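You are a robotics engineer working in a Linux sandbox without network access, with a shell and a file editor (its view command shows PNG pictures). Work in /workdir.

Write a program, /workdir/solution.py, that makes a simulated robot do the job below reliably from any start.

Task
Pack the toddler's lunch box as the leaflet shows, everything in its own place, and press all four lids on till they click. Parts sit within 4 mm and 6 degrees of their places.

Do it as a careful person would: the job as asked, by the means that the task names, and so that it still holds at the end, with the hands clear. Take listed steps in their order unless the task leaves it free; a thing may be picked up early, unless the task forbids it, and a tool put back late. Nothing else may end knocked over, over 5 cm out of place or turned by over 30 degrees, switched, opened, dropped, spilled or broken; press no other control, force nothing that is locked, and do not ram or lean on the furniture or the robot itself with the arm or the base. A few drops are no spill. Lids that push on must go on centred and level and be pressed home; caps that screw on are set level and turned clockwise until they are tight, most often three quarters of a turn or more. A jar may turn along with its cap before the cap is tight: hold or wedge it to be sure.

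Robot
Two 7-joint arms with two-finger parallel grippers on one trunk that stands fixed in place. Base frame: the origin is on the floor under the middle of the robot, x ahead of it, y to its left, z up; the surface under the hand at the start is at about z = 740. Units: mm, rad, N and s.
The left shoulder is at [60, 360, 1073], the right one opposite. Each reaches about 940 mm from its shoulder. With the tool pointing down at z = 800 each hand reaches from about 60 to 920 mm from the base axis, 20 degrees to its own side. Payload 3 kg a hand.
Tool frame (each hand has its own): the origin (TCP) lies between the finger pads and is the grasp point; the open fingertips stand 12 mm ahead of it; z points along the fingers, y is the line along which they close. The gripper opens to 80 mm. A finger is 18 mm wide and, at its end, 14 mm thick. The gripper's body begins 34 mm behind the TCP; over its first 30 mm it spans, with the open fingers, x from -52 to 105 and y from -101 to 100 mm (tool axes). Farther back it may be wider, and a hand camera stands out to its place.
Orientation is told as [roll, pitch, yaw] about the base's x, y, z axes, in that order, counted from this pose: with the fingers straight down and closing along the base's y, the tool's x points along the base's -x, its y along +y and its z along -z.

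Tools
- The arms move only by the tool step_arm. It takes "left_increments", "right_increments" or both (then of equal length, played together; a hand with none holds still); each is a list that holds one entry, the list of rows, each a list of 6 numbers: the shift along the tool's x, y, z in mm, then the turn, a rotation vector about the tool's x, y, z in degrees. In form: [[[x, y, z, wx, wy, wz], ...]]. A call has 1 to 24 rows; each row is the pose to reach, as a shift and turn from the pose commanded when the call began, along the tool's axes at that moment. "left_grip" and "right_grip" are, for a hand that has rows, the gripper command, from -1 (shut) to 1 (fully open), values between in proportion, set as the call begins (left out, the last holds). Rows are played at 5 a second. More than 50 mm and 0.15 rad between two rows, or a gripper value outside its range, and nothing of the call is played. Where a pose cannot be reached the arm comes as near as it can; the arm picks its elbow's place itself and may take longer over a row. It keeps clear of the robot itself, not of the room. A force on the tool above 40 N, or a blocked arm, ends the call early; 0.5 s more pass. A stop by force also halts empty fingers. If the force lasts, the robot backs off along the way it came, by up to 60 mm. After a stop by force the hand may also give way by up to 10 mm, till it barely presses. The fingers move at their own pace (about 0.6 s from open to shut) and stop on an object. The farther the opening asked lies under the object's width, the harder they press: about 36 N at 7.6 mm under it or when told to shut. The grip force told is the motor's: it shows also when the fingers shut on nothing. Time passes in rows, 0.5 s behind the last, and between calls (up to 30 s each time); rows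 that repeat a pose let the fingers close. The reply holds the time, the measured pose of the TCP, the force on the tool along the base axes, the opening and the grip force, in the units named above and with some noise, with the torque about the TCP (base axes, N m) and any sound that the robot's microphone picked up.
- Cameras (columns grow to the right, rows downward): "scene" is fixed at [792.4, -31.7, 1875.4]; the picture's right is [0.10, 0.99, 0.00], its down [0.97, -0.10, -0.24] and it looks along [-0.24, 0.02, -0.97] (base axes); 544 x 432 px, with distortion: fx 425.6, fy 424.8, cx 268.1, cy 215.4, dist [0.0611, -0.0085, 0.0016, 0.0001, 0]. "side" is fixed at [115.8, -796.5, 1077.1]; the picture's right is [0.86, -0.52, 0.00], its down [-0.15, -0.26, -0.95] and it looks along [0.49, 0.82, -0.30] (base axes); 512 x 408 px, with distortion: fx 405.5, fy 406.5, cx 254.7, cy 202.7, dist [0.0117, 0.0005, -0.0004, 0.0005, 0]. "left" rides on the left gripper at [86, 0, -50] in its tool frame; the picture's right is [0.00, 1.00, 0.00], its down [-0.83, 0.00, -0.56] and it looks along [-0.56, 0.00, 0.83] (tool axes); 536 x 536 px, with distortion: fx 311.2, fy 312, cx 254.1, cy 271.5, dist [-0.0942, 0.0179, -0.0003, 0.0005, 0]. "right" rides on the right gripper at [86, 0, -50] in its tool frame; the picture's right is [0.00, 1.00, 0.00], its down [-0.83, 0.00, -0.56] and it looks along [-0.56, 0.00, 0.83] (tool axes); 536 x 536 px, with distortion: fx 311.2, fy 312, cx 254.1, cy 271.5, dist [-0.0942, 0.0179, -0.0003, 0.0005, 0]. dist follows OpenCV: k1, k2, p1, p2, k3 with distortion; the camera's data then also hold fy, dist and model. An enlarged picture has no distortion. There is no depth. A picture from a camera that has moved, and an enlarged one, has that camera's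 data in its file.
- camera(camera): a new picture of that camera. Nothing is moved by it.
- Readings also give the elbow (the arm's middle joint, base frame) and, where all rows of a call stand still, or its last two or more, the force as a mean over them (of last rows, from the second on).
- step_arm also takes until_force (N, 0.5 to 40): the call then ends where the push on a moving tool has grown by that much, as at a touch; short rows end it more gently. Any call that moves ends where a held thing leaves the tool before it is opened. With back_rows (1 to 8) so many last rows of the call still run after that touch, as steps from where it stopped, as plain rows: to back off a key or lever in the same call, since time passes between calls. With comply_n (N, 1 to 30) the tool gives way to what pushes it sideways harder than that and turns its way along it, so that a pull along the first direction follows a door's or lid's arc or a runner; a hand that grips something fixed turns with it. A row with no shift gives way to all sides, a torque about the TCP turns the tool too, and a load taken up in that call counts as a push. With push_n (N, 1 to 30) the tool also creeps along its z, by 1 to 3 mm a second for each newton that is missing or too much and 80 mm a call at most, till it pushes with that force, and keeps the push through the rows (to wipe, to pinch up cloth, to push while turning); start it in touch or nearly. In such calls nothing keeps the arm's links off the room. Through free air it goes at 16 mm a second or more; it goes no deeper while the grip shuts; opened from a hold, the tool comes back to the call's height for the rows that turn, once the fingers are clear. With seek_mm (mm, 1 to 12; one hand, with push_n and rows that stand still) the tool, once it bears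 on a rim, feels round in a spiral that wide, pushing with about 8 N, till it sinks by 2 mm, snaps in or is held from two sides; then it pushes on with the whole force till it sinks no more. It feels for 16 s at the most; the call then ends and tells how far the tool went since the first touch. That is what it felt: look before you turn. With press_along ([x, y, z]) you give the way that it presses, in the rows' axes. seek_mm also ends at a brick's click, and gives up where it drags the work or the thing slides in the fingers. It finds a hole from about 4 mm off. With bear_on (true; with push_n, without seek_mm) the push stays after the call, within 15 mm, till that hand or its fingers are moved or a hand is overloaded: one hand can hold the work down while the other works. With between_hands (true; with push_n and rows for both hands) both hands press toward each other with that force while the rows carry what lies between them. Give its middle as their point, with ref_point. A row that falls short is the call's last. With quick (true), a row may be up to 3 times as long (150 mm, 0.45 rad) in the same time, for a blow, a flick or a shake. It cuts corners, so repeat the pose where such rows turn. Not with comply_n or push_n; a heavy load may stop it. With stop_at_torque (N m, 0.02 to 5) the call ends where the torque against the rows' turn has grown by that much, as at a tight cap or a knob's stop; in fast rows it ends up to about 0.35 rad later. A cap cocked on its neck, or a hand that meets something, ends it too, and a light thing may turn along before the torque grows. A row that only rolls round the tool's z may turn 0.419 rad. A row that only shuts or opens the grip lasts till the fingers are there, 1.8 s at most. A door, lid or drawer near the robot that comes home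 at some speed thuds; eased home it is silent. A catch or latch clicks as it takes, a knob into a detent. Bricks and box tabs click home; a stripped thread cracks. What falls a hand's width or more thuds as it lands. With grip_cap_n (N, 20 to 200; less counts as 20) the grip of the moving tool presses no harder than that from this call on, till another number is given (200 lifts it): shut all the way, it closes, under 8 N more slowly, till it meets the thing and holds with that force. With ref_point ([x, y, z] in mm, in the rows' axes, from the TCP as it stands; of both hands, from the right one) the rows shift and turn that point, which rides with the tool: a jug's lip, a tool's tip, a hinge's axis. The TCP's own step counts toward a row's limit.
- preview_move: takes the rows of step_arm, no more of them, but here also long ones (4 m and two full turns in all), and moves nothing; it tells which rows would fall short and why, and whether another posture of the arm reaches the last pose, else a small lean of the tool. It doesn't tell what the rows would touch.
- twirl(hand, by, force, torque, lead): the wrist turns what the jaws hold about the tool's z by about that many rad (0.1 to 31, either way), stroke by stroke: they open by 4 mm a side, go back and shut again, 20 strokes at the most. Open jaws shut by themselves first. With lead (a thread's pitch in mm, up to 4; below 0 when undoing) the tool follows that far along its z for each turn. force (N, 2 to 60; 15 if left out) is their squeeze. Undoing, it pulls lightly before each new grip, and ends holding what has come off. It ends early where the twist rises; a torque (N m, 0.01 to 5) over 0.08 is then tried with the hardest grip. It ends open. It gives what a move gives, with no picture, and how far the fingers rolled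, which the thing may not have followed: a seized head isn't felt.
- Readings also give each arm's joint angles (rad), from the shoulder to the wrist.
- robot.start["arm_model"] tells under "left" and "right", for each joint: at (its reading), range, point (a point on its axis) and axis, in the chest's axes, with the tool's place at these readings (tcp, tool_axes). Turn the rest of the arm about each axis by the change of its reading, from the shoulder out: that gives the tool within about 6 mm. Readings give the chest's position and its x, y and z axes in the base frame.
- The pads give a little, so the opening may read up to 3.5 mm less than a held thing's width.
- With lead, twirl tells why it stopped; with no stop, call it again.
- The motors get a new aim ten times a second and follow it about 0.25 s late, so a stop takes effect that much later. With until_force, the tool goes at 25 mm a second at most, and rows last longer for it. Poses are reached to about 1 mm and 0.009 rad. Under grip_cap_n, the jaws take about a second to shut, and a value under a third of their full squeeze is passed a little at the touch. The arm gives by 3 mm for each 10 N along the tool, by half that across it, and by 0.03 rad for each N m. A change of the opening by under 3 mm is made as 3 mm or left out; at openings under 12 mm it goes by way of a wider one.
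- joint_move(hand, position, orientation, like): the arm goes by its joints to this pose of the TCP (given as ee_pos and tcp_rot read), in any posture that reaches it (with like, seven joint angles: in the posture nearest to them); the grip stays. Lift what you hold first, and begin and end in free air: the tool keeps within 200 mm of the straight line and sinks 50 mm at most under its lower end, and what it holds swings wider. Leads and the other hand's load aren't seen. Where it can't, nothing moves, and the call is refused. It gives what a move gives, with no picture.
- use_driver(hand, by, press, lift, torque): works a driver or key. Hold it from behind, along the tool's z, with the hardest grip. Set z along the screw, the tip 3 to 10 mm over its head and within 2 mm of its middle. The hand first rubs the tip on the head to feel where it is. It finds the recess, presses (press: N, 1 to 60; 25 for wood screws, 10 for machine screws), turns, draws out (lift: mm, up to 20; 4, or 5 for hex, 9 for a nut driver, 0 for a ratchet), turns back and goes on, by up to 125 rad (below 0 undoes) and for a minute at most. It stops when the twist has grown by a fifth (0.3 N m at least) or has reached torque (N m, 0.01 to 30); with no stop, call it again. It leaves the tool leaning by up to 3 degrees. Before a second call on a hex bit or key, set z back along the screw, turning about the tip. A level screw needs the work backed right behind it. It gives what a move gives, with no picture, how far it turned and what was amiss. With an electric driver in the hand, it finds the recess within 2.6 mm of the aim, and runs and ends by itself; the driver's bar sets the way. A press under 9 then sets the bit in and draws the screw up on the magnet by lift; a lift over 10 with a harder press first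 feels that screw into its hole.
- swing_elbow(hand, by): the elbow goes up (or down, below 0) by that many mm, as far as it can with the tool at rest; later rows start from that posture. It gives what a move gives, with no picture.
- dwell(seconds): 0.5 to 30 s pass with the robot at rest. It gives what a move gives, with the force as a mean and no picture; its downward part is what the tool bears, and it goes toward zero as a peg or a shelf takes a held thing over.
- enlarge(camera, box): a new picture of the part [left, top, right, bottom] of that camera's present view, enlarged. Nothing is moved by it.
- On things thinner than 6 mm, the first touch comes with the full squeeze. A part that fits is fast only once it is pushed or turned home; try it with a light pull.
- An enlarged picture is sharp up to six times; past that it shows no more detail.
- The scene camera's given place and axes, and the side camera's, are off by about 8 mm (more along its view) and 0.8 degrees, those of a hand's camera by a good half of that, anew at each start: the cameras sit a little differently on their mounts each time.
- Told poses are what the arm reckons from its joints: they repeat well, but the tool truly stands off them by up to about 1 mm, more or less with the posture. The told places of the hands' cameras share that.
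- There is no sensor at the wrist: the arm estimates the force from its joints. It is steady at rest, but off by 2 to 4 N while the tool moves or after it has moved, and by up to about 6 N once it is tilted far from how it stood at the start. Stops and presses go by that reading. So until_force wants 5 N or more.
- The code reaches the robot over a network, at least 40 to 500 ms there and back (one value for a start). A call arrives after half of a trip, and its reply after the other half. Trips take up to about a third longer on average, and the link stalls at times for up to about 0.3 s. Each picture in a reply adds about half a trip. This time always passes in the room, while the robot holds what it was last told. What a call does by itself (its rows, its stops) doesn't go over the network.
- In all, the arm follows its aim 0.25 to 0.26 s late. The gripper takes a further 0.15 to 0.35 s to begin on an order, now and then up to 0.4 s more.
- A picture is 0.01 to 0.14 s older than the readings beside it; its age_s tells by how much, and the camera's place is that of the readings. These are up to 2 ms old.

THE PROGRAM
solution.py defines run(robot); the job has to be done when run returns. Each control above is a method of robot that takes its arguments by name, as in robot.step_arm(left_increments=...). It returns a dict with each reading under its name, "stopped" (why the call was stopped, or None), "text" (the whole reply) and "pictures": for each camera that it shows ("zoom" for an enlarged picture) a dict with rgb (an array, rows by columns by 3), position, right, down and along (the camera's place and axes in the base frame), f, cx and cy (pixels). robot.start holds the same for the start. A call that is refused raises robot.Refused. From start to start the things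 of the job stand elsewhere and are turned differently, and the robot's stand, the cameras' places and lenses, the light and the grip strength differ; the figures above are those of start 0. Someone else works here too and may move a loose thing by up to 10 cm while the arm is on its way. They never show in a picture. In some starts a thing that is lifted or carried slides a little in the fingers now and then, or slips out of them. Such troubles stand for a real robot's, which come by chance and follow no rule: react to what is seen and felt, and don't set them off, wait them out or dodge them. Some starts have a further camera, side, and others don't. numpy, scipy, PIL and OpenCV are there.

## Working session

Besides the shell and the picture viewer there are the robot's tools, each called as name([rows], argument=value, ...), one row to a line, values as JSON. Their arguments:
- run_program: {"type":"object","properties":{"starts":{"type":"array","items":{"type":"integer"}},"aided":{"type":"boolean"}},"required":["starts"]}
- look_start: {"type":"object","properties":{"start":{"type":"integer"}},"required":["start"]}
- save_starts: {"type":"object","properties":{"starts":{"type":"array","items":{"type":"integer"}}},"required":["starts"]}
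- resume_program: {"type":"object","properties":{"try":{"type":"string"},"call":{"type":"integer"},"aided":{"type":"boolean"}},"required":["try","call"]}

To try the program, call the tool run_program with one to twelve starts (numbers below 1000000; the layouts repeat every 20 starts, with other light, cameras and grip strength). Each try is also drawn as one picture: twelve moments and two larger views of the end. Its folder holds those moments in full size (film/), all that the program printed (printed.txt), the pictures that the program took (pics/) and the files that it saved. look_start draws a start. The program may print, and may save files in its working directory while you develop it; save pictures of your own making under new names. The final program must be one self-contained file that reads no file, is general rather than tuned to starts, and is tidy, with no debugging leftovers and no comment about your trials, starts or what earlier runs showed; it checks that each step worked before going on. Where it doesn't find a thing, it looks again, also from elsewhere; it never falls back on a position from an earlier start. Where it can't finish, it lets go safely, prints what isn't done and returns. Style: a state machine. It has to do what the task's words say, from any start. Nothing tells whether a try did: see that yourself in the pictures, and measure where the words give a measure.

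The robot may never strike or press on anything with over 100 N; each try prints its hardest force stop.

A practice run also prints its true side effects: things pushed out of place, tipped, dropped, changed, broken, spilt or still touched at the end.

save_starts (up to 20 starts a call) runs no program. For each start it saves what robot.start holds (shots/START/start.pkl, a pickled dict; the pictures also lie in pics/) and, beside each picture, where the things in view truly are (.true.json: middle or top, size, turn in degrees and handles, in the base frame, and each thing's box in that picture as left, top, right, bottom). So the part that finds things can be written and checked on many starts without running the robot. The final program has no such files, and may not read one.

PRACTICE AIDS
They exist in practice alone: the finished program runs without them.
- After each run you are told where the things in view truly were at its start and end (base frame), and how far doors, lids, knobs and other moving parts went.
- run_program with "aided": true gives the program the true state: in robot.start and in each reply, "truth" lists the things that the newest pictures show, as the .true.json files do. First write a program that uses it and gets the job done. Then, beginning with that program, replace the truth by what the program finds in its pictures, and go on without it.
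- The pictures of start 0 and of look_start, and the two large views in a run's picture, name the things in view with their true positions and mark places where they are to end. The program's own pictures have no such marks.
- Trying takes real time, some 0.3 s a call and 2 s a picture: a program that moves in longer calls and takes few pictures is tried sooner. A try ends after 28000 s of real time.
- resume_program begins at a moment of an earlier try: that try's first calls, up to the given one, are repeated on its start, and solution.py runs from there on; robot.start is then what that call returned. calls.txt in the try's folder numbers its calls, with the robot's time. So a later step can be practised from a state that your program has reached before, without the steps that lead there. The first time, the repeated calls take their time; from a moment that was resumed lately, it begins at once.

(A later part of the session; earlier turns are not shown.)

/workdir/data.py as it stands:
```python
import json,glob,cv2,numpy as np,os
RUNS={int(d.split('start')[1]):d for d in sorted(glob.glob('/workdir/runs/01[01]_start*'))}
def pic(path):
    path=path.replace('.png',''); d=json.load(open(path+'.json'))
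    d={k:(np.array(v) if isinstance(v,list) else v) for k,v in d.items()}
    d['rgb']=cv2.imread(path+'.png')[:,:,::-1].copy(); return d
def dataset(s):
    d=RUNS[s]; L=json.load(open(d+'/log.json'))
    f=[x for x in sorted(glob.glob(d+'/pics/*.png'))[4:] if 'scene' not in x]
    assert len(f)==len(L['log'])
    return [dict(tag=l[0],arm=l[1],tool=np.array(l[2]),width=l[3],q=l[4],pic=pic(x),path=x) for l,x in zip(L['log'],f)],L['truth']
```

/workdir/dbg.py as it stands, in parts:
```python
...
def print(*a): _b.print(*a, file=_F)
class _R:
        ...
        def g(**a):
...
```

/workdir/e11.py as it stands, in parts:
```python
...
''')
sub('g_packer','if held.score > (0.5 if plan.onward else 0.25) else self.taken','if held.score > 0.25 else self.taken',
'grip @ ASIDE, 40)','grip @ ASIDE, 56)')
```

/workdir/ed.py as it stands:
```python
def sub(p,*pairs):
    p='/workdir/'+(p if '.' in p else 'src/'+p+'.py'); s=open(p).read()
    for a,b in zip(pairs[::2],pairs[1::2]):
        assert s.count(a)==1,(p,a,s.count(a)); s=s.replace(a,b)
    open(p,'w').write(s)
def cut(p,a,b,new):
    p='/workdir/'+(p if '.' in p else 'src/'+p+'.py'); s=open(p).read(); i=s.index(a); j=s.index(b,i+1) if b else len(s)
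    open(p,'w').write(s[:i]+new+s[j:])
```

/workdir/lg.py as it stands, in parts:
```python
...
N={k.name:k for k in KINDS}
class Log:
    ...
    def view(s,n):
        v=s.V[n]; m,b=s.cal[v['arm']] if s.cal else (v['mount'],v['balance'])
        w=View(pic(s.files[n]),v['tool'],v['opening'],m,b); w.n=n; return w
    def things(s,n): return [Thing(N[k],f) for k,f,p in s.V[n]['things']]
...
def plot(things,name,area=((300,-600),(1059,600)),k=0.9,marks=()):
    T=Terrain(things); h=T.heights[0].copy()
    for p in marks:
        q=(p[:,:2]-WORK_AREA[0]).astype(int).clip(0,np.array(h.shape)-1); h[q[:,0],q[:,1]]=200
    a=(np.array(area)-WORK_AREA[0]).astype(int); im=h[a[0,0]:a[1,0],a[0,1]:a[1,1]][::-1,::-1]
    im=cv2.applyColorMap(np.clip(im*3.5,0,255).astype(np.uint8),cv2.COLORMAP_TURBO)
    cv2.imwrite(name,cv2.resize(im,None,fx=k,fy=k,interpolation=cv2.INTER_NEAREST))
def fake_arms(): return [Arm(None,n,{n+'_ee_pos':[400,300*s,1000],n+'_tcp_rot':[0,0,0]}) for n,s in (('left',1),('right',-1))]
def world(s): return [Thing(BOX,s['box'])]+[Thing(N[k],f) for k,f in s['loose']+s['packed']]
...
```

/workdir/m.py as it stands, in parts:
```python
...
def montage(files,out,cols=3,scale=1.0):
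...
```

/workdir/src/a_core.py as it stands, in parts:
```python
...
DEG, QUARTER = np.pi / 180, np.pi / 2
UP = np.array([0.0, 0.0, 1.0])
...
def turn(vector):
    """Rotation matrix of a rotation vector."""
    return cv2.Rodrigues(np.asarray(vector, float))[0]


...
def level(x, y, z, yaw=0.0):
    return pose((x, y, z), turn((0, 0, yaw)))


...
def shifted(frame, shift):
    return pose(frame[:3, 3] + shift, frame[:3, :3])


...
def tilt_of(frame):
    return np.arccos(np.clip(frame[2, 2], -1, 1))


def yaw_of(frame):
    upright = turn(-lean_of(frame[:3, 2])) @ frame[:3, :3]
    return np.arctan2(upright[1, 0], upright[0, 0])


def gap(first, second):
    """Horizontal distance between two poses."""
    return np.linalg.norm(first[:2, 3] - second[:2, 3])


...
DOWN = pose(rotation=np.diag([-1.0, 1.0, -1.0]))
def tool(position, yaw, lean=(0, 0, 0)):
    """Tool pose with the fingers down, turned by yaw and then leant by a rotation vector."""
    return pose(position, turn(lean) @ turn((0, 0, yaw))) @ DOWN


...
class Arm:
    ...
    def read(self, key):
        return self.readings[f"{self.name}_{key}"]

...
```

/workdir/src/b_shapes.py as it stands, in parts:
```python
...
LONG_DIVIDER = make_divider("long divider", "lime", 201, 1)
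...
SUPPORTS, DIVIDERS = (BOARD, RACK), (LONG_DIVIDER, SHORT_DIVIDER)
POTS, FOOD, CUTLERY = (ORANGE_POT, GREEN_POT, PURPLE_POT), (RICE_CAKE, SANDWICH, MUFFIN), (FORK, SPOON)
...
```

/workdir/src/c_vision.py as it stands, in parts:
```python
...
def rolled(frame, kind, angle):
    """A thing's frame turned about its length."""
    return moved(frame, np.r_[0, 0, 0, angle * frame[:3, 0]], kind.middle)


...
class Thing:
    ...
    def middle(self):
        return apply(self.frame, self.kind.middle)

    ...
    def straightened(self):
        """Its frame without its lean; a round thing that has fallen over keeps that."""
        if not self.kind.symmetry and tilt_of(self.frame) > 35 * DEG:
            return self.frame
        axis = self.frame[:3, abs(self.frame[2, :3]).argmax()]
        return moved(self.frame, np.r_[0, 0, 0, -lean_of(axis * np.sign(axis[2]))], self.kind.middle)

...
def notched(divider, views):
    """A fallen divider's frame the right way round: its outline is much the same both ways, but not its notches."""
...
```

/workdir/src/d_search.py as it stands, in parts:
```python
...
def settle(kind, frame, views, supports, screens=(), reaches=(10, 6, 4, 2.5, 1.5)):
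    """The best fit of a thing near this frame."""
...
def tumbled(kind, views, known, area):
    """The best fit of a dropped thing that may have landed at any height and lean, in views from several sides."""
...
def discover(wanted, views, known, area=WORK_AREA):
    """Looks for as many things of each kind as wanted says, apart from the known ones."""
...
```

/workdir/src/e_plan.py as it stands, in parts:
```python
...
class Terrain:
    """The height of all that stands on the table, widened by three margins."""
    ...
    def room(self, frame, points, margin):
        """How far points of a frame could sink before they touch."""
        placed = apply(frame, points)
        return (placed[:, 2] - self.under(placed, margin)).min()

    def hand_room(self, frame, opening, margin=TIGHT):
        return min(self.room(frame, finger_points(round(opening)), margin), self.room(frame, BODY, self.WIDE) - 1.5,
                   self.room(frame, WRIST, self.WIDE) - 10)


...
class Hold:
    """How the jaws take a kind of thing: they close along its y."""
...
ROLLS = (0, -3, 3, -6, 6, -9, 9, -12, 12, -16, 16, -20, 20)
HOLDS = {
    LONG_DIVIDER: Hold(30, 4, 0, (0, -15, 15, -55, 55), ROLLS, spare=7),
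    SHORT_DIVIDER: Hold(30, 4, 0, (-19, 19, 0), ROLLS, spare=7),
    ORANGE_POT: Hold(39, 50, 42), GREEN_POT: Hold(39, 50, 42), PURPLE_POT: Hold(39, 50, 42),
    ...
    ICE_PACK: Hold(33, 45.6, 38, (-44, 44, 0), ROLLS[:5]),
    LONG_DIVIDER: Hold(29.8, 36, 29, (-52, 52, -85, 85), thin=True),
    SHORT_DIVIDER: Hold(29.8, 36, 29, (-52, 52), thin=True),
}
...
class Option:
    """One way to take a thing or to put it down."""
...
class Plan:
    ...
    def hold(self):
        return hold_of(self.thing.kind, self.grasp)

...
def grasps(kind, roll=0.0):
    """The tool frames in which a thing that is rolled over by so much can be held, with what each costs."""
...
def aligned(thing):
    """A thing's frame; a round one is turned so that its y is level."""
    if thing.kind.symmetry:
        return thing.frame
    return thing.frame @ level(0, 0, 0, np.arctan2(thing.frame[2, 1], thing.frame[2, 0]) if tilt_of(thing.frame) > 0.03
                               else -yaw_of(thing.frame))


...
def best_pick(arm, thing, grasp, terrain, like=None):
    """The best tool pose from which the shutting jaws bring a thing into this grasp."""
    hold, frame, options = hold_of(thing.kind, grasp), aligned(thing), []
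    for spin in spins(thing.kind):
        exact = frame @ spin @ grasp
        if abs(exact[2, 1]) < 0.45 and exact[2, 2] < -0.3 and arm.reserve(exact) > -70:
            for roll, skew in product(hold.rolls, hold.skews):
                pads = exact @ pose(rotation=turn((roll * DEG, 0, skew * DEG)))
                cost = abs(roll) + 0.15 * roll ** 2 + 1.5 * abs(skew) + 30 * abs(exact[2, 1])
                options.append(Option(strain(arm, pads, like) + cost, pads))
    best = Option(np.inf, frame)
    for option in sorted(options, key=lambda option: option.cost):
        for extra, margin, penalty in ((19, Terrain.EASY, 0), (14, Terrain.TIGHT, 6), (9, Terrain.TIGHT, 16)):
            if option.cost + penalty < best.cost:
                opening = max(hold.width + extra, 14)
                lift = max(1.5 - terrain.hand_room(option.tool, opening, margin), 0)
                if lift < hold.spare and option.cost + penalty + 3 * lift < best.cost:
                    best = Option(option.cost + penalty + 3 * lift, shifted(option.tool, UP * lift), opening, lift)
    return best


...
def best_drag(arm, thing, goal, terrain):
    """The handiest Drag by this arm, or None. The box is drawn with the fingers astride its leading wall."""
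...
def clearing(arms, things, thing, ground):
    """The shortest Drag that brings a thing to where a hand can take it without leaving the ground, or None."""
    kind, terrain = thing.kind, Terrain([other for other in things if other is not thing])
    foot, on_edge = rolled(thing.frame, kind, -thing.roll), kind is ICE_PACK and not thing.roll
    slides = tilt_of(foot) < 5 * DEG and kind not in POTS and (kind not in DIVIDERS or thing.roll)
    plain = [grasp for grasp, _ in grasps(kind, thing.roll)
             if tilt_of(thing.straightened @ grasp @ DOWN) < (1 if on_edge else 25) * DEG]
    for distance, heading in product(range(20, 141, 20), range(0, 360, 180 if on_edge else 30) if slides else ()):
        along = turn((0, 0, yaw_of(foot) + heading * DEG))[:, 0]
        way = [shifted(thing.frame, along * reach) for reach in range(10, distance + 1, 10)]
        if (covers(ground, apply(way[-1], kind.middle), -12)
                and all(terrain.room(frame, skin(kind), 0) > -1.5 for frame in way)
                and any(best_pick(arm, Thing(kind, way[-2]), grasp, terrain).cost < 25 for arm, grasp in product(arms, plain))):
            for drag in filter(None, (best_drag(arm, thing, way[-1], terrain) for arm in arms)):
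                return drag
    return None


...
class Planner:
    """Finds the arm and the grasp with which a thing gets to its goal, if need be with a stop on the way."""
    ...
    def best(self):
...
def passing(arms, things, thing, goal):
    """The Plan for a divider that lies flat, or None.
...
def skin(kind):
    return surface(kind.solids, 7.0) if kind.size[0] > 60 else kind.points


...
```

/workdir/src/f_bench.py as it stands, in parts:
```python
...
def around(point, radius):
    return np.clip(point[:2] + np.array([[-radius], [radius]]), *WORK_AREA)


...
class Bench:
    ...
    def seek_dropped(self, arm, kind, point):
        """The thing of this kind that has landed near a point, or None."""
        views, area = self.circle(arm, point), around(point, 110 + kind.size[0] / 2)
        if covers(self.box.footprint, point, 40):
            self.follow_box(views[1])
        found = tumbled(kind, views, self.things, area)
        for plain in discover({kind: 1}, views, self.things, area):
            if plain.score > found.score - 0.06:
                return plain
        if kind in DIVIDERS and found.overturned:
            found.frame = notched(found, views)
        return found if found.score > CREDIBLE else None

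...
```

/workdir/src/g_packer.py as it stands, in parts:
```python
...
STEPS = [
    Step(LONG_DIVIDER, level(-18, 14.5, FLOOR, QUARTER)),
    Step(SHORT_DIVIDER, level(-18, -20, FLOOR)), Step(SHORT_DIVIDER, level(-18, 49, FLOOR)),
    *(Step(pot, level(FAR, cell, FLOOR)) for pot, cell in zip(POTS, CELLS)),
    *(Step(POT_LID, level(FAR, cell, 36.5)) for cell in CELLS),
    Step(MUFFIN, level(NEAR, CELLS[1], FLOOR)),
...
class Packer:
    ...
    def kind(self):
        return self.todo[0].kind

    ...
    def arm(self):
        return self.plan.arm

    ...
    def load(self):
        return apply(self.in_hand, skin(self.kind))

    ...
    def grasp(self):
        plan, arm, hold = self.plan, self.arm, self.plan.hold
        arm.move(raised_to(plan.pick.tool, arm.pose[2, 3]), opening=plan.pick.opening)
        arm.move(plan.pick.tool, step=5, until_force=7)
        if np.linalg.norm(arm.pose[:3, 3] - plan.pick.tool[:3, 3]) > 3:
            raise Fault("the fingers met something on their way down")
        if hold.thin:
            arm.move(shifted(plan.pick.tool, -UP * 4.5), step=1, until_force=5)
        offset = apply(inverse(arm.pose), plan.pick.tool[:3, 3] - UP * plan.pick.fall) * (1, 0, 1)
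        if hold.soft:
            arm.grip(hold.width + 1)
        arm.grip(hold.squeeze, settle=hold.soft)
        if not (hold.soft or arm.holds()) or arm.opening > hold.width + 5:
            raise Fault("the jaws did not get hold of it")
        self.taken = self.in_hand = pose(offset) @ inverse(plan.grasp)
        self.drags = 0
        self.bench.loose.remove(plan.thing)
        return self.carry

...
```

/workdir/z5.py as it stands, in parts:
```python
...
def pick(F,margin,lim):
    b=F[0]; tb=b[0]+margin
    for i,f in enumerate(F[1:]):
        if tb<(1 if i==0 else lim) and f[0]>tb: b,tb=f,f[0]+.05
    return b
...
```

```bash
cd /workdir; sed -n 4,16p runs/053_start174/dbg.txt | cut -c1-230; for s in 176 177 178 179; do echo == $s; grep -E "SEEK|emulated|plan |none|longer" runs/053_start$s/dbg.txt | uniq | cut -c1-135 | tail -n +2 | head -14; done; cat > a5.py <<'EOF'
from lg import *
import re
ims=[]
for s in (174,176,177,178,179):
    L=Log('053_start%d'%s); ns=[n for n,v in L.V.items() if v['state']=='seek_dropped']
    txt=open(L.d+'/dbg.txt').read()
    n=ns[-1] if s!=178 else ns[-1]
    for k in (ns[-3],ns[-1]):
        ims.append(cv2.resize(cv2.imread(L.files[k])[:400,50:480],(322,300)))
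montage(ims,'a.png',4)
EOF
python a5.py
```

```text
FIND long divider #32 t62 cpu27 j3 0.1 0.5
  plan left c57 at[880.2 233.3 764. ] pick t12 c57 o23 l5.5 g(0,p0) place z774 fall0 
    relocate long divider v35 s0.99 n92 d[ 0.1  0.6 -0. ] a0.0 err[ 0.3 -0.1  0. ] y0.1 t0/0
    close_in long divider v37 s0.89 n80 d[-0.8  0.1  0.1] a0.1 err[-0.5 -0.1  0.1] y0.1 t0/0
    grasp #40 w3.4/36.0
     #41 l [878.5 233.8 828.1] F[-0.3  0.9  0.6] w0.0/26.7 row 4 (left hand): the held thing left the tool; the commanded p 
long divider: emulated drop 0.35 at [758.3 100.7 867.2]
RECOVER long divider #44 t107 cpu28 j3 0.2 0.2
    follow_box lunch box v52 s0.97 n216 d[-0.5  1.1 -0.1] a0.1 err[ 0.1 -0.1 -0.8] y-0.0 t0/0
  SEEK [(array([867.9, 233.8, 758.1]), 's0.98', True, 'err[ 0.9 -0.2  0.1] y-0.0 t89/90')] find
FIND long divider #54 t124 cpu31 j3 0.4 0.2
long divider: there is none that a hand can take
RECOVER long divider #54 t124 cpu32 j3 0.4 0.2
== 176
long divider: emulated drop 0.23 at [700.8 131.5 861.1]
  SEEK [(array([733.1, 182.8, 767.3]), 's0.76', True, 'err[-0.9  0.8 -0.7] y1.6 t34/32')] find
long divider: there is none that a hand can take
== 177
long divider: emulated drop 0.43 at [626.   48.4 861.7]
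  SEEK [(array([661.7, 143.7, 789.4]), 's0.90', True, 'err[ 0.7 -1.3  0.4] y-0.8 t19/19')] find
  plan right c19 at[661.7 143.7 789.4] pick t19 c13 o23 l0.1 g(-55,p0) place z774 fall0 
  plan left c2 at[684.  256.4 764.1] pick t0 c1 o23 l0.0 g(-19,p0) place z774 fall0 
short divider: emulated drop 0.16 at [628.3 130.1 857.9]
  SEEK [(array([719.9, 260.9, 764.2]), 's0.77', False, 'err[ 1.9 -0.1  0.2] y-0.1 t0/0'), (array([664.9, 190.1, 758.2]), 's0.87', False
  plan left c2 at[719.9 260.9 764.2] pick t0 c1 o23 l0.0 g(-19,p0) place z774 fall0 
  plan left c3 at[664.9 190.1 758.2] pick t0 c1 o23 l0.4 g(-19,p0) place z774 fall0 
short divider: emulated drop 0.16 at [599.6  86.2 858.7]
  SEEK [(array([640.5, 132. , 763.8]), 's0.72', False, 'err[2.5 1.  0.8] y-1.3 t27/34'), (array([579. , -69.6, 762. ]), 's0.77', True, 
short divider: there is none that a hand can take
== 178
long divider: emulated drop 0.09 at [788.3 200.5 861.8]
  SEEK [(array([817.7, 243.2, 773.5]), 's0.95', True, 'err[-0.3  1.2  0.5] y-0.4 t9/9')] find
  plan left c16 at[817.7 243.2 773.5] pick t10 c14 o18 l0.0 g(15,p0) place z774 fall0 
  SEEK [(array([666.3,   3. , 762.1]), 's0.48', True, 'err[-0.7  1.   0.1] y-0.3 t0/0')] find
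  plan left c1 at[666.3   3.  762.1] pick t0 c0 o23 l0.0 g(0,p0) place z774 fall0 
  plan left c1 at[666.2   3.  762.3] pick t0 c1 o23 l0.0 g(0,p0) place z774 fall0 
  plan left c1 at[666.4   3.  762.4] pick t1 c1 o23 l0.0 g(0,p0) place z774 fall0 
  plan left c2 at[666.5   3.1 762.5] pick t1 c1 o23 l0.0 g(0,p0) place z774 fall0 
  plan left c2 at[666.8   3.4 762.6] pick t1 c1 o23 l0.0 g(0,p0) place z774 fall0 
  plan left c2 at[667.    3.6 762.8] pick t1 c1 o23 l0.0 g(0,p0) place z774 fall0 
  plan left c2 at[666.6   3.5 762.8] pick t2 c2 o23 l0.0 g(0,p0) place z774 fall0 
  plan left c2 at[666.9   3.2 762.9] pick t2 c2 o23 l0.0 g(0,p0) place z774 fall0 
  plan left c2 at[666.8   3.3 763. ] pick t2 c2 o23 l0.0 g(0,p0) place z774 fall0 
  plan left c2 at[777.8 300.4 764.1] pick t0 c1 o23 l0.0 g(-19,p0) place z774 fall0 
== 179
long divider: emulated drop 0.53 at [607.8 -86.5 862.5]
  SEEK [(array([640.1, -40.4, 813.5]), 's0.83', True, 'err[-0.9 -0.4  0.5] y-0.1 t12/12')] find
  plan left c6 at[640.1 -40.4 813.5] pick t12 c4 o23 l0.0 g(-15,p0) place z774 fall0 
  plan right c2 at[674.2 140.1 764.1] pick t0 c1 o23 l0.0 g(-19,p0) place z774 fall0 
short divider: emulated drop 0.25 at [607.  -42.3 857.5]
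  SEEK [(array([710.3, 139.9, 764.2]), 's0.92', False, 'err[ 1.3 -0.1  0.2] y0.1 t0/0'), (array([661.8,  30.7, 751.2]), 's0.97', True, 
  plan left c4 at[710.3 139.9 764.2] pick t0 c1 o23 l0.0 g(-19,p0) place z774 fall0 
short divider: there is none that a hand can take
  plan right c34 at[650.9  36.7 764.5] pick t12 c32 o23 l6.5 g(-19,p0) place z774 fall0 
  plan right c2 at[649.   40.3 758. ] pick t0 c1 o23 l0.0 g(-19,p0) place z774 fall0 
  plan right c2 at[651.1  43.7 758. ] pick t0 c1 o23 l0.0 g(-19,p0) place z774 fall0 
short divider: there is none that a hand can take
```

View /workdir/a.png

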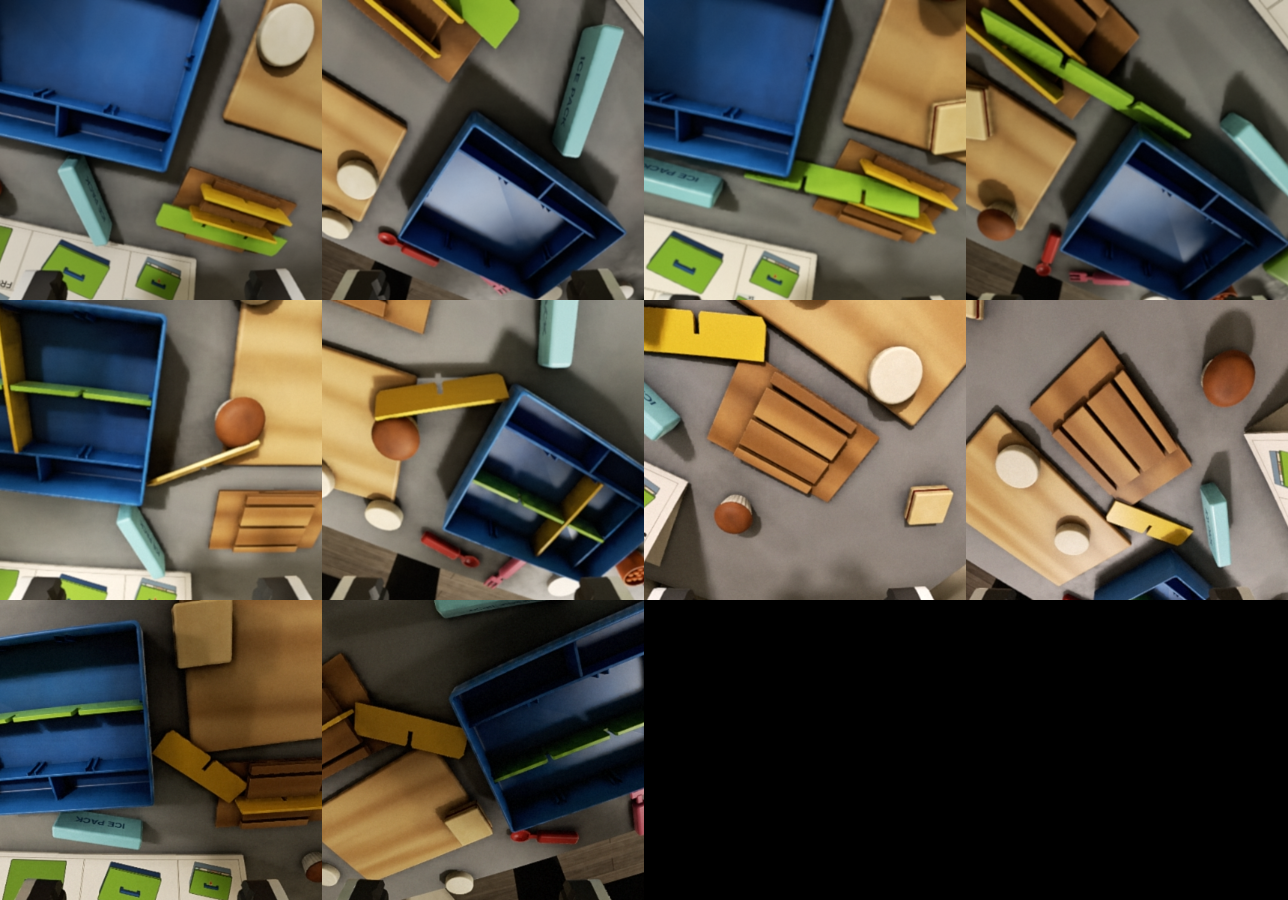

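```bash
cd /workdir; cat > a6.py <<'EOF'
from lg import *
import re
def cases(run):
    out={}
    for d in sorted(glob.glob('/workdir/runs/%s_start*'%run)):
        L=Log(d.split('/')[-1]); ns=[n for n,v in L.V.items() if v['state']=='seek_dropped']
        ground=cv2.convexHull(np.vstack([x.footprint for x in world(L.snaps[min(L.snaps)])]))
        for i in range(0,len(ns)-2,3):
            tri=ns[i:i+3]; v=L.V[tri[1]]; kind=N[v['kind']]; W=L.things(tri[1]); vs=[L.view(k) for k in tri]
            t=tumbled(kind,vs,W,around(v['tool'][:3,3],110+kind.size[0]/2))
            if t.score<.45: continue
            if t.overturned: t.frame=notched(t,vs)
            out['%s_%s_%d'%(run,d[-3:],tri[0])]=([(x.kind.name,x.frame) for x in W+[t]],ground,t.score)
    return out
if __name__=='__main__':
    C={}
    for r in sys.argv[1:]: C.update(cases(r))
    old=pickle.load(open('divcases.pkl','rb')) if os.path.exists('divcases.pkl') else {}
    old.update(C); pickle.dump(old,open('divcases.pkl','wb')); print(len(old))
EOF
python a6.py 050 052 053; cat > a7.py <<'EOF'
from lg import *
C=pickle.load(open('divcases.pkl','rb')); bad=0
for k,(w,ground,sc) in C.items():
    if sys.argv[1:] and not any(a in k for a in sys.argv[1:]): continue
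    W=[Thing(N[a],f) for a,f in w]; t=W[-1]; t.perched=True; arms=fake_arms(); goal=W[0].frame@STEPS[0 if t.kind is LONG_DIVIDER else 2].place; t0=time.time()
    p=passing(arms,W,t,goal) if t.overturned else Planner(arms,W,t,goal).best()
    o='%s %s %s roll%4.0f pitch%3.0f '%(k,t.kind.name[:5],t.middle.round(),np.arctan2(t.frame[2,1],t.frame[2,2])/DEG,np.arcsin(t.frame[2,0])/DEG)
    if p: o+='%s c%.0f o%.0f l%.1f t%.0f'%(p.arm.name,p.pick.cost,p.pick.opening,p.pick.fall,tilt_of(p.pick.tool@DOWN)/DEG)
    else:
        d=clearing(arms,W,t,ground); o+='drag %s'%(d.end-d.start)[:3,3] if d else 'NONE'; bad+=not d
    print(o,'%.1fs'%(time.time()-t0))
print(bad,len(C))
EOF
python a7.py
```

```text
25
050_162_96 short [740.  31. 743.] roll  87 pitch -0 NONE 0.4s
050_163_94 short [787. 193. 774.] roll   0 pitch  0 left c1 o23 l0.0 t0 0.2s
050_164_94 short [715. 178. 749.] roll  93 pitch  6 left c35 o45 l3.9 t19 0.4s
050_165_94 short [742. 199. 775.] roll   1 pitch -0 left c1 o23 l0.0 t1 0.2s
050_166_50 long  [708.  98. 793.] roll   1 pitch 19 left c7 o23 l0.0 t19 0.6s
050_167_94 short [768. 196. 743.] roll  85 pitch -0 NONE 0.4s
052_168_50 long  [616. 261. 775.] roll  -1 pitch  0 left c1 o23 l0.0 t1 0.7s
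052_169_50 long  [813. 171. 743.] roll  87 pitch -0 drag [ 4.6 19.8  1.1] 0.7s
052_170_94 short [809. 214. 766.] roll  -0 pitch  0 left c1 o23 l0.0 t0 0.2s
052_171_94 short [714.  77. 748.] roll  85 pitch -4 left c5 o55 l0.0 t7 0.3s
052_172_72 short [658. 278. 757.] roll   0 pitch  0 left c1 o23 l0.0 t0 0.3s
052_173_50 long  [783. 205. 774.] roll  -0 pitch -0 left c1 o23 l0.0 t0 0.5s
052_175_72 short [692. 114. 758.] roll   0 pitch  0 right c0 o23 l0.0 t1 0.4s
053_174_50 long  [868. 234. 758.] roll  89 pitch -0 NONE 0.8s
053_176_50 long  [733. 183. 767.] roll  33 pitch  7 NONE 0.1s
053_177_50 long  [662. 144. 789.] roll   2 pitch-19 right c13 o23 l0.1 t19 0.6s
053_177_103 short [665. 190. 759.] roll  -0 pitch -0 left c0 o23 l0.0 t0 0.3s
053_177_148 short [641. 132. 764.] roll -27 pitch  6 NONE 0.1s
053_178_50 long  [818. 243. 773.] roll  -0 pitch  9 left c14 o18 l0.0 t10 0.4s
053_178_76 long  [666.   3. 762.] roll   0 pitch -0 left c0 o23 l0.0 t0 0.6s
053_178_183 short [771. 171. 746.] roll  91 pitch  3 left c13 o55 l3.8 t3 0.3s
053_179_50 long  [640. -40. 814.] roll   0 pitch 12 left c4 o23 l0.0 t12 0.5s
053_179_94 short [662.  31. 751.] roll  93 pitch -2 NONE 0.4s
053_181_50 long  [715. -12. 775.] roll  91 pitch-17 left c1 o55 l0.0 t2 0.6s
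053_181_105 short [787. 124. 751.] roll  84 pitch  7 left c5 o55 l0.0 t6 0.3s
6 25
```

```bash
cd /workdir; grep -B9 -A14 "stands too high" runs/053_start178/dbg.txt | cut -c1-175; echo ...; grep -A32 "emulated drop 0.32" runs/053_start178/dbg.txt | cut -c1-175
```

```text
    relocate long divider v56 s0.95 n119 d[-0.2  0.4  0.2] a2.7 err[-0.5  1.6  0.6] y-0.3 t11/9
    close_in long divider v58 s0.95 n107 d[0.2 0.  0. ] a0.1 err[-0.1  1.1  0.5] y-0.3 t9/9
    grasp #61 w6.6/38.2
    load_in_hand long divider v64 s0.82 n81 d[1.  0.  0.6] a1.4 err[-0.7  1.2  0.4] y-0.1 t0/1
    load_in_hand long divider v64 s0.00 n0 d[-1.4  2.9 27.2] a19.6 err[-3.1  4.1 23.9] y-0.1 t20/1
    follow_box lunch box v64 s0.98 n119 d[-0.1 -0.1 -0.2] a0.1 err[-1.1  0.5 -0.8] y-0.2 t0/0
     #68 l [666.2 -12.  777.6] F[-0.7 -1.   0.7] w6.6/38.0 row 5 (left hand): the force on the tool changed by as much as w 
    lower #68 d[ 0.9 -0.5  2.2] w6.6/38.0
     #73 l [659.7   2.2 795.6] F[ 0.5 -1.8  0.4] w0.0/25.5 row 8 (left hand): the force on the tool changed by as much as w 
long divider: it stands too high
    follow_box lunch box v78 s0.99 n203 d[0.5 0.3 0.1] a0.1 err[-0.6  0.8 -0.5] y-0.4 t0/0
  SEEK [(array([666.3,   3. , 762.1]), 's0.48', True, 'err[-0.7  1.   0.1] y-0.3 t0/0')] find
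FIND long divider #80 t212 cpu33 j3 0.5 0.2
  plan left c1 at[666.3   3.  762.1] pick t0 c0 o23 l0.0 g(0,p0) place z774 fall0 
    relocate long divider v82 s0.86 n102 d[ 0.1 -0.1  0. ] a0.0 err[-0.7  0.9  0.1] y-0.3 t0/0
    close_in long divider v84 s0.98 n110 d[-0.1  0.1  0.1] a0.5 err[-0.8  1.   0.3] y-0.4 t0/0
     #86 l [665.6   2.8 785.8] F[ 0.6 -0.5 -0.5] w22.8/0.1 row 5 (left hand): the force on the tool changed by as much as w 
long divider: the fingers met something on their way down
RECOVER long divider #86 t227 cpu34 j3 0.2 0.2
FIND long divider #88 t230 cpu34 j3 0.3 0.2
  plan left c1 at[666.2   3.  762.3] pick t0 c1 o23 l0.0 g(0,p0) place z774 fall0 
    relocate long divider v90 s0.94 n102 d[-0.  -0.1  0. ] a0.2 err[-0.8  0.9  0.3] y-0.2 t0/0
    close_in long divider v92 s1.00 n110 d[0.1 0.1 0.1] a0.5 err[-0.6  1.   0.4] y-0.4 t1/0
     #94 l [666.2   3.8 785.8] F[-0.6 -0.2  0.1] w22.8/0.0 row 6 (left hand): the force on the tool changed by as much as w 
...
short divider: emulated drop 0.32 at [705.7 116.  857.8]
RECOVER short divider #177 t398 cpu42 j3 0.1 0.2
    follow_box lunch box v185 s0.99 n230 d[-0.2 -0.  -0.1] a0.0 err[-1.1  0.4 -0.7] y-0.3 t0/0
  SEEK [(array([814. , 299.5, 764.2]), 's0.94', False, 'err[ 42.  129.5  18.2] y-25.3 t0/89'), (array([771.3, 171.4, 745.6]), 's0.96', True, 'err[-0.7  1.4 -0.4] y2.7 t91/89')
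FIND short divider #187 t418 cpu45 j3 0.4 0.2
  plan left c2 at[814.  299.5 764.2] pick t0 c1 o23 l0.0 g(-19,p0) place z774 fall0 
    relocate short divider v189 s0.09 n81 d[-2.4 11.5 -0.2] a2.8 err[ 39.6 140.9  18. ] y-28.1 t0/89
    relocate short divider v191 s0.01 n113 d[ -6.2 -29.9  -0.2] a0.4 err[35.9 99.5 18. ] y-24.9 t0/89
short divider: it is no longer where it was
  SEEK [(array([771.3, 171.4, 745.6]), 's0.96', True, 'err[-0.7  1.4 -0.4] y2.7 t91/89'), (array([797.6, 111.8, 743.6]), 's0.44', True, 'err[ 25.6 -58.2  -2.4] y-2.6 t95/89')]
FIND short divider #197 t446 cpu48 j3 0.3 0.2
  plan left c57 at[771.3 171.4 745.6] pick t3 c12 o55 l3.7 g(52,p90) place z1041 fall0 VIA [ 460.    0. 1020.]
    relocate short divider v199 s0.85 n62 d[ 0.7 -1.4 -0. ] a0.0 err[ 0.1 -0.  -0.4] y2.7 t91/89
    close_in short divider v201 s0.87 n60 d[-0.6  1.  -0.3] a0.1 err[-0.5  1.  -0.6] y2.7 t91/89
     #204 l [750.8 217.9 762.8] F[ 0.1 -1.9  1. ] w54.6/0.2 row 5 (left hand): the force on the tool changed by as much as w 
short divider: the jaws did not get hold of it
RECOVER short divider #209 t470 cpu49 j3 0.1 0.2
FIND short divider #211 t474 cpu50 j3 0.1 0.2
  plan left c58 at[771.5 171.  745.4] pick t3 c13 o55 l4.0 g(52,p90) place z1041 fall0 VIA [ 460.    0. 1020.]
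    relocate short divider v213 s0.61 n62 d[-2.4 -7.4 -0. ] a1.0 err[-2.9  5.6  0.4] y2.7 t91/88
    close_in short divider v215 s0.70 n60 d[ 0.3 -0.2 -0. ] a0.1 err[-2.6  5.4  0.3] y2.8 t91/88
     #218 l [748.1 209.4 762.6] F[ 0.  -0.4  0.3] w54.6/0.1 row 6 (left hand): the force on the tool changed by as much as w 
short divider: the jaws did not get hold of it
RECOVER short divider #223 t493 cpu51 j3 0.1 0.2
FIND short divider #225 t497 cpu51 j3 0.1 0.2
  plan left c58 at[769.4 163.4 745.3] pick t3 c13 o55 l4.1 g(52,p90) place z1041 fall0 VIA [ 460.    0. 1020.]
    relocate short divider v227 s0.79 n60 d[ 6.3 -3.9 -0. ] a2.7 err[-0.4  0.5  0.3] y3.1 t91/89
    close_in short divider v229 s0.91 n57 d[-0.4  1.2 -0.4] a0.1 err[-0.8  1.7 -0. ] y3.0 t91/89
     #232 l [755.5 208.1 762.4] F[-0.2  0.4  0.7] w54.9/0.2 row 5 (left hand): the force on the tool changed by as much as w 
short divider: the jaws did not get hold of it
RECOVER short divider #237 t516 cpu52 j3 0.1 0.2
FIND short divider #239 t520 cpu52 j3 0.1 0.2
  plan left c59 at[775.2 160.7 745. ] pick t3 c15 o55 l4.5 g(52,p90) place z1041 fall0 VIA [ 460.    0. 1020.]
```

```bash
cd /workdir; cat > e12.py <<'EOF'
from ed import *
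sub('e_plan','Hold(30, 4, 0, (0, -15, 15, -55, 55), ROLLS','Hold(30, 4, 0, (0, -15, 15, -55, 55, -80, 80), ROLLS',
'Hold(30, 4, 0, (-19, 19, 0), ROLLS','Hold(30, 4, 0, (-19, 19, 0, -42, 42), ROLLS',
'Hold(29.8, 36, 29, (-52, 52, -85, 85), thin=True)','Hold(24, 36, 29, (-52, 52, -85, 85), ROLLS[:9], spare=8.5, thin=True)',
'Hold(29.8, 36, 29, (-52, 52), thin=True)','Hold(24, 36, 29, (-52, 52, -32, 32), ROLLS[:9], spare=8.5, thin=True)',
'''    """A thing's frame; a round one is turned so that its y is level."""
''','''    """A thing's frame with its y level: a round one is turned, and a leaning divider stood up as the jaws will do."""
    if thing.kind in DIVIDERS and not thing.overturned:
        return rolled(thing.frame, thing.kind, -np.arctan2(*thing.frame[2, 1:3]))
''',
'''    best = Option(np.inf, frame)
''','''    best, width = Option(np.inf, frame), hold.width + 2 * gap(frame, thing.frame)
''',
'''                opening = max(hold.width + extra, 14)
                lift = max(1.5 - terrain.hand_room(option.tool, opening, margin), 0)
                if lift < hold.spare and option.cost + penalty + 3 * lift < best.cost:
                    best = Option(option.cost + penalty + 3 * lift, shifted(option.tool, UP * lift), opening, lift)
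''','''                opening = max(width + extra, 14)
                lift = max(1.5 - terrain.hand_room(option.tool, opening, margin), 0)
                higher_finger = lift + hold.thin * width / 2 * abs(option.tool[:3, 1] @ frame[:3, 1])
                cost = option.cost + penalty + min(3, 15 / hold.spare) * lift
                if higher_finger < hold.spare and cost < best.cost:
                    best = Option(cost, shifted(option.tool, UP * lift), opening, lift)
''',
'''    slides = tilt_of(foot) < 5 * DEG and kind not in POTS and (kind not in DIVIDERS or thing.roll)
''','''    slides = thing.roll and tilt_of(foot) < 12 * DEG if kind in DIVIDERS else kind not in POTS and tilt_of(foot) < 5 * DEG
''')
sub('f_bench','''        for plain in discover({kind: 1}, views, self.things, area):
            if plain.score > found.score - 0.06:
                return plain
        if kind in DIVIDERS and found.overturned:
            found.frame = notched(found, views)
''','''        plain = discover({kind: 1}, views, self.things, area)
        if kind in DIVIDERS and found.overturned:
            found.frame = notched(found, views)
            plain = [settle(kind, found.straightened, views, [thing for thing in self.loose if thing.kind in SUPPORTS])]
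        if plain and plain[0].score > found.score - 0.06:
            found = plain[0]
''')
sub('g_packer','arm.opening > hold.width + 5:','arm.opening > 1.1 * hold.width + 1.5:')
sub('a6.py','''            if t.overturned: t.frame=notched(t,vs)
''','''            if t.overturned:
                t.frame=notched(t,vs); q=settle(kind,t.straightened,vs,[x for x in W if x.kind in SUPPORTS]); print(d[-3:],'%.2f %.2f'%(t.score,q.score),t.middle,q.middle)
                if q.score>t.score-.06: t=q
''')
EOF
python e12.py; python a6.py 050 053; python a7.py
```

```text
162 0.87 0.87 [739.5  30.9 742.7] [739.6  30.9 741.9]
164 0.97 0.94 [714.7 178.3 749. ] [714.7 178.3 749. ]
167 0.97 0.95 [768.  195.6 742.6] [768.1 195.5 741.8]
174 0.98 0.47 [867.9 233.8 758.1] [874.3 232.4 747.8]
178 0.96 0.89 [771.3 171.4 745.6] [771.3 171.4 745.8]
179 0.97 0.87 [661.8  30.7 751.2] [661.9  30.8 751. ]
181 0.89 0.25 [715.1 -11.8 775.3] [718.3 -10.  741.7]
181 0.97 0.90 [787.  124.2 751.3] [787.1 124.3 751.2]
25
050_162_96 short [740.  31. 742.] roll  90 pitch -0 NONE 0.5s
050_163_94 short [787. 193. 774.] roll   0 pitch  0 left c0 o23 l0.0 t0 0.3s
050_164_94 short [715. 178. 749.] roll  93 pitch  6 left c37 o50 l6.6 t19 0.5s
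050_165_94 short [742. 199. 775.] roll   1 pitch -0 left c0 o23 l0.0 t0 0.3s
050_166_50 long  [708.  98. 793.] roll   1 pitch 19 left c6 o23 l0.0 t19 0.8s
050_167_94 short [768. 196. 742.] roll  90 pitch -0 drag [18.6 -7.2  0. ] 1.1s
052_168_50 long  [616. 261. 775.] roll  -1 pitch  0 left c1 o23 l0.0 t0 1.1s
052_169_50 long  [813. 171. 743.] roll  87 pitch -0 drag [ 4.6 19.8  1.1] 0.8s
052_170_94 short [809. 214. 766.] roll  -0 pitch  0 left c1 o23 l0.0 t0 0.4s
052_171_94 short [714.  77. 748.] roll  85 pitch -4 left c13 o55 l4.3 t7 0.5s
052_172_72 short [658. 278. 757.] roll   0 pitch  0 left c0 o23 l0.0 t0 0.4s
052_173_50 long  [783. 205. 774.] roll  -0 pitch -0 left c1 o23 l0.0 t0 0.8s
052_175_72 short [692. 114. 758.] roll   0 pitch  0 right c0 o23 l0.0 t0 0.7s
053_174_50 long  [868. 234. 758.] roll  89 pitch -0 left c28 o55 l0.9 t8 0.7s
053_176_50 long  [733. 183. 767.] roll  33 pitch  7 left c3 o43 l0.0 t7 0.8s
053_177_50 long  [662. 144. 789.] roll   2 pitch-19 right c8 o24 l0.0 t19 0.8s
053_177_103 short [665. 190. 759.] roll  -0 pitch -0 left c0 o23 l0.0 t0 0.5s
053_177_148 short [641. 132. 764.] roll -27 pitch  6 right c3 o40 l0.0 t6 0.8s
053_178_50 long  [818. 243. 773.] roll  -0 pitch  9 left c4 o23 l0.0 t9 0.5s
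053_178_76 long  [666.   3. 762.] roll   0 pitch -0 left c0 o23 l0.0 t0 0.9s
053_178_183 short [771. 171. 746.] roll  91 pitch  3 NONE 0.7s
053_179_50 long  [640. -40. 814.] roll   0 pitch 12 left c5 o23 l0.6 t12 0.9s
053_179_94 short [662.  31. 751.] roll  93 pitch -2 NONE 0.6s
053_181_50 long  [715. -12. 775.] roll  91 pitch-17 left c1 o55 l0.0 t2 0.7s
053_181_105 short [787. 124. 751.] roll  84 pitch  7 left c12 o55 l3.9 t6 0.5s
3 25
```

```bash
cd /workdir; cat > a8.py <<'EOF'
from lg import *
C=pickle.load(open('divcases.pkl','rb')); ims=[]
for k in ('053_178_183','053_179_94'):
    w,ground,sc=C[k]; W=[Thing(N[a],f) for a,f in w]; t=W[-1]; arms=fake_arms(); T=Terrain(W[:-1]); kind=t.kind
    foot=rolled(t.frame,kind,-t.roll); plain=[g for g,_ in grasps(kind,t.roll) if tilt_of(t.straightened@g@DOWN)<25*DEG]
    print(k,'room here %.1f'%T.room(t.frame,skin(kind),0),'drag here',[best_drag(a,t,shifted(t.frame,(5,0,0)),T) is not None for a in arms])
    for head in range(0,360,30):
        al=turn((0,0,yaw_of(foot)+head*DEG))[:,0]; o=''
        for dist in (20,40,60,100,140):
            fr=shifted(t.frame,al*dist); o+=' | %5.1f c%3.0f %d'%(T.room(fr,skin(kind),0),min(min(best_pick(a,Thing(kind,fr),g,T).cost for a in arms for g in plain),999),any(best_drag(a,t,fr,T) for a in arms))
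        print(al[:2],o)
    plot(W,'a.png',((500,-200),(950,400)),0.7); ims.append(cv2.imread('a.png'))
cv2.imwrite('a.png',np.hstack(ims))
EOF
python a8.py
```

```text
053_178_183 room here -2.9 drag here [True, False]
[-0.4  0.9]  |  -3.8 c 21 1 |  -4.7 c999 1 |  -5.7 c999 1 | -19.1 c999 1 | -21.0 c999 0
[-0.8  0.6]  |  -4.7 c 21 1 |  -6.6 c999 1 | -20.5 c999 1 | -22.5 c999 0 | -24.2 c999 0
[-1.   0.1]  | -55.0 c 31 0 | -54.9 c 22 0 | -19.9 c 21 0 | -21.1 c999 0 |  -7.9 c999 0
[-0.9 -0.4]  | -55.0 c999 0 | -55.1 c999 0 | -54.2 c999 0 | -53.7 c999 0 | -53.0 c999 0
[-0.6 -0.8]  | -54.6 c999 0 | -55.0 c999 0 | -55.1 c 16 0 | -51.8 c999 0 | -49.8 c999 0
[-0.1 -1. ]  | -53.6 c999 0 | -54.0 c 26 0 | -54.3 c 25 0 | -54.9 c999 0 | -55.0 c999 0
[ 0.4 -0.9]  |   0.6 c 25 1 | -44.8 c 15 1 | -44.5 c 13 0 | -42.6 c999 0 | -40.7 c999 0
[ 0.8 -0.6]  | -44.8 c 14 1 | -44.8 c 12 0 | -44.5 c  6 0 | -42.2 c999 0 | -39.7 c999 0
[ 1.  -0.1]  | -44.8 c 14 1 | -44.8 c 14 0 | -44.5 c 13 0 | -42.2 c 11 0 | -29.8 c999 0
[0.9 0.4]  |  -0.9 c 30 1 | -44.8 c999 1 | -44.7 c999 0 | -43.8 c999 0 | -11.8 c999 0
[0.6 0.8]  | -10.4 c 21 1 | -10.9 c 16 1 | -37.6 c999 0 | -37.9 c 21 0 | -35.4 c999 0
[0.1 1. ]  |  -1.3 c 17 1 | -11.3 c 10 1 | -12.6 c 15 0 | -40.1 c999 0 | -41.2 c999 0
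053_179_94 room here -45.4 drag here [True, True]
[0.6 0.8]  | -34.4 c 14 1 | -33.8 c 10 0 | -33.2 c  8 0 | -32.0 c 33 0 | -30.7 c999 0
[0.1 1. ]  | -35.0 c 14 1 | -34.8 c 10 1 | -34.8 c  9 0 | -34.4 c  9 0 | -34.2 c999 0
[-0.4  0.9]  | -10.2 c 13 1 |  -9.6 c 15 1 |  -9.9 c 16 1 | -10.5 c 15 1 |  -1.5 c 16 1
[-0.8  0.6]  |  -9.3 c 13 1 | -10.5 c 14 1 | -10.5 c 14 1 | -20.4 c 16 1 |  -3.1 c 17 1
[-1.   0.1]  |  -9.0 c 13 1 |  -1.3 c 14 1 |  -2.3 c 15 1 | -21.6 c 20 1 | -23.6 c 20 0
[-0.9 -0.4]  | -45.6 c 13 1 | -45.5 c 15 1 | -46.2 c 15 1 | -46.4 c999 1 | -47.3 c 17 0
[-0.6 -0.8]  | -45.5 c 10 1 | -46.2 c 14 1 | -46.8 c 18 0 | -48.0 c999 0 | -48.7 c999 0
[-0.1 -1. ]  | -46.0 c 12 1 | -46.9 c  8 0 | -47.7 c  7 0 | -48.3 c 18 0 | -48.5 c999 0
[ 0.4 -0.9]  | -46.0 c  7 1 | -46.9 c  6 0 | -46.5 c  5 0 | -45.8 c 38 0 | -44.8 c999 0
[ 0.8 -0.6]  | -45.8 c  7 1 | -46.0 c  7 1 | -45.1 c  6 1 | -36.5 c 35 1 | -35.3 c999 0
[ 1.  -0.1]  | -45.4 c 13 1 | -45.6 c  9 1 |   1.3 c  5 1 |   6.7 c  6 1 | -45.5 c 48 0
[0.9 0.4]  | -34.1 c 14 1 | -33.0 c  8 1 |  -9.3 c  3 1 |  -7.4 c  3 1 |   4.8 c 21 1
```

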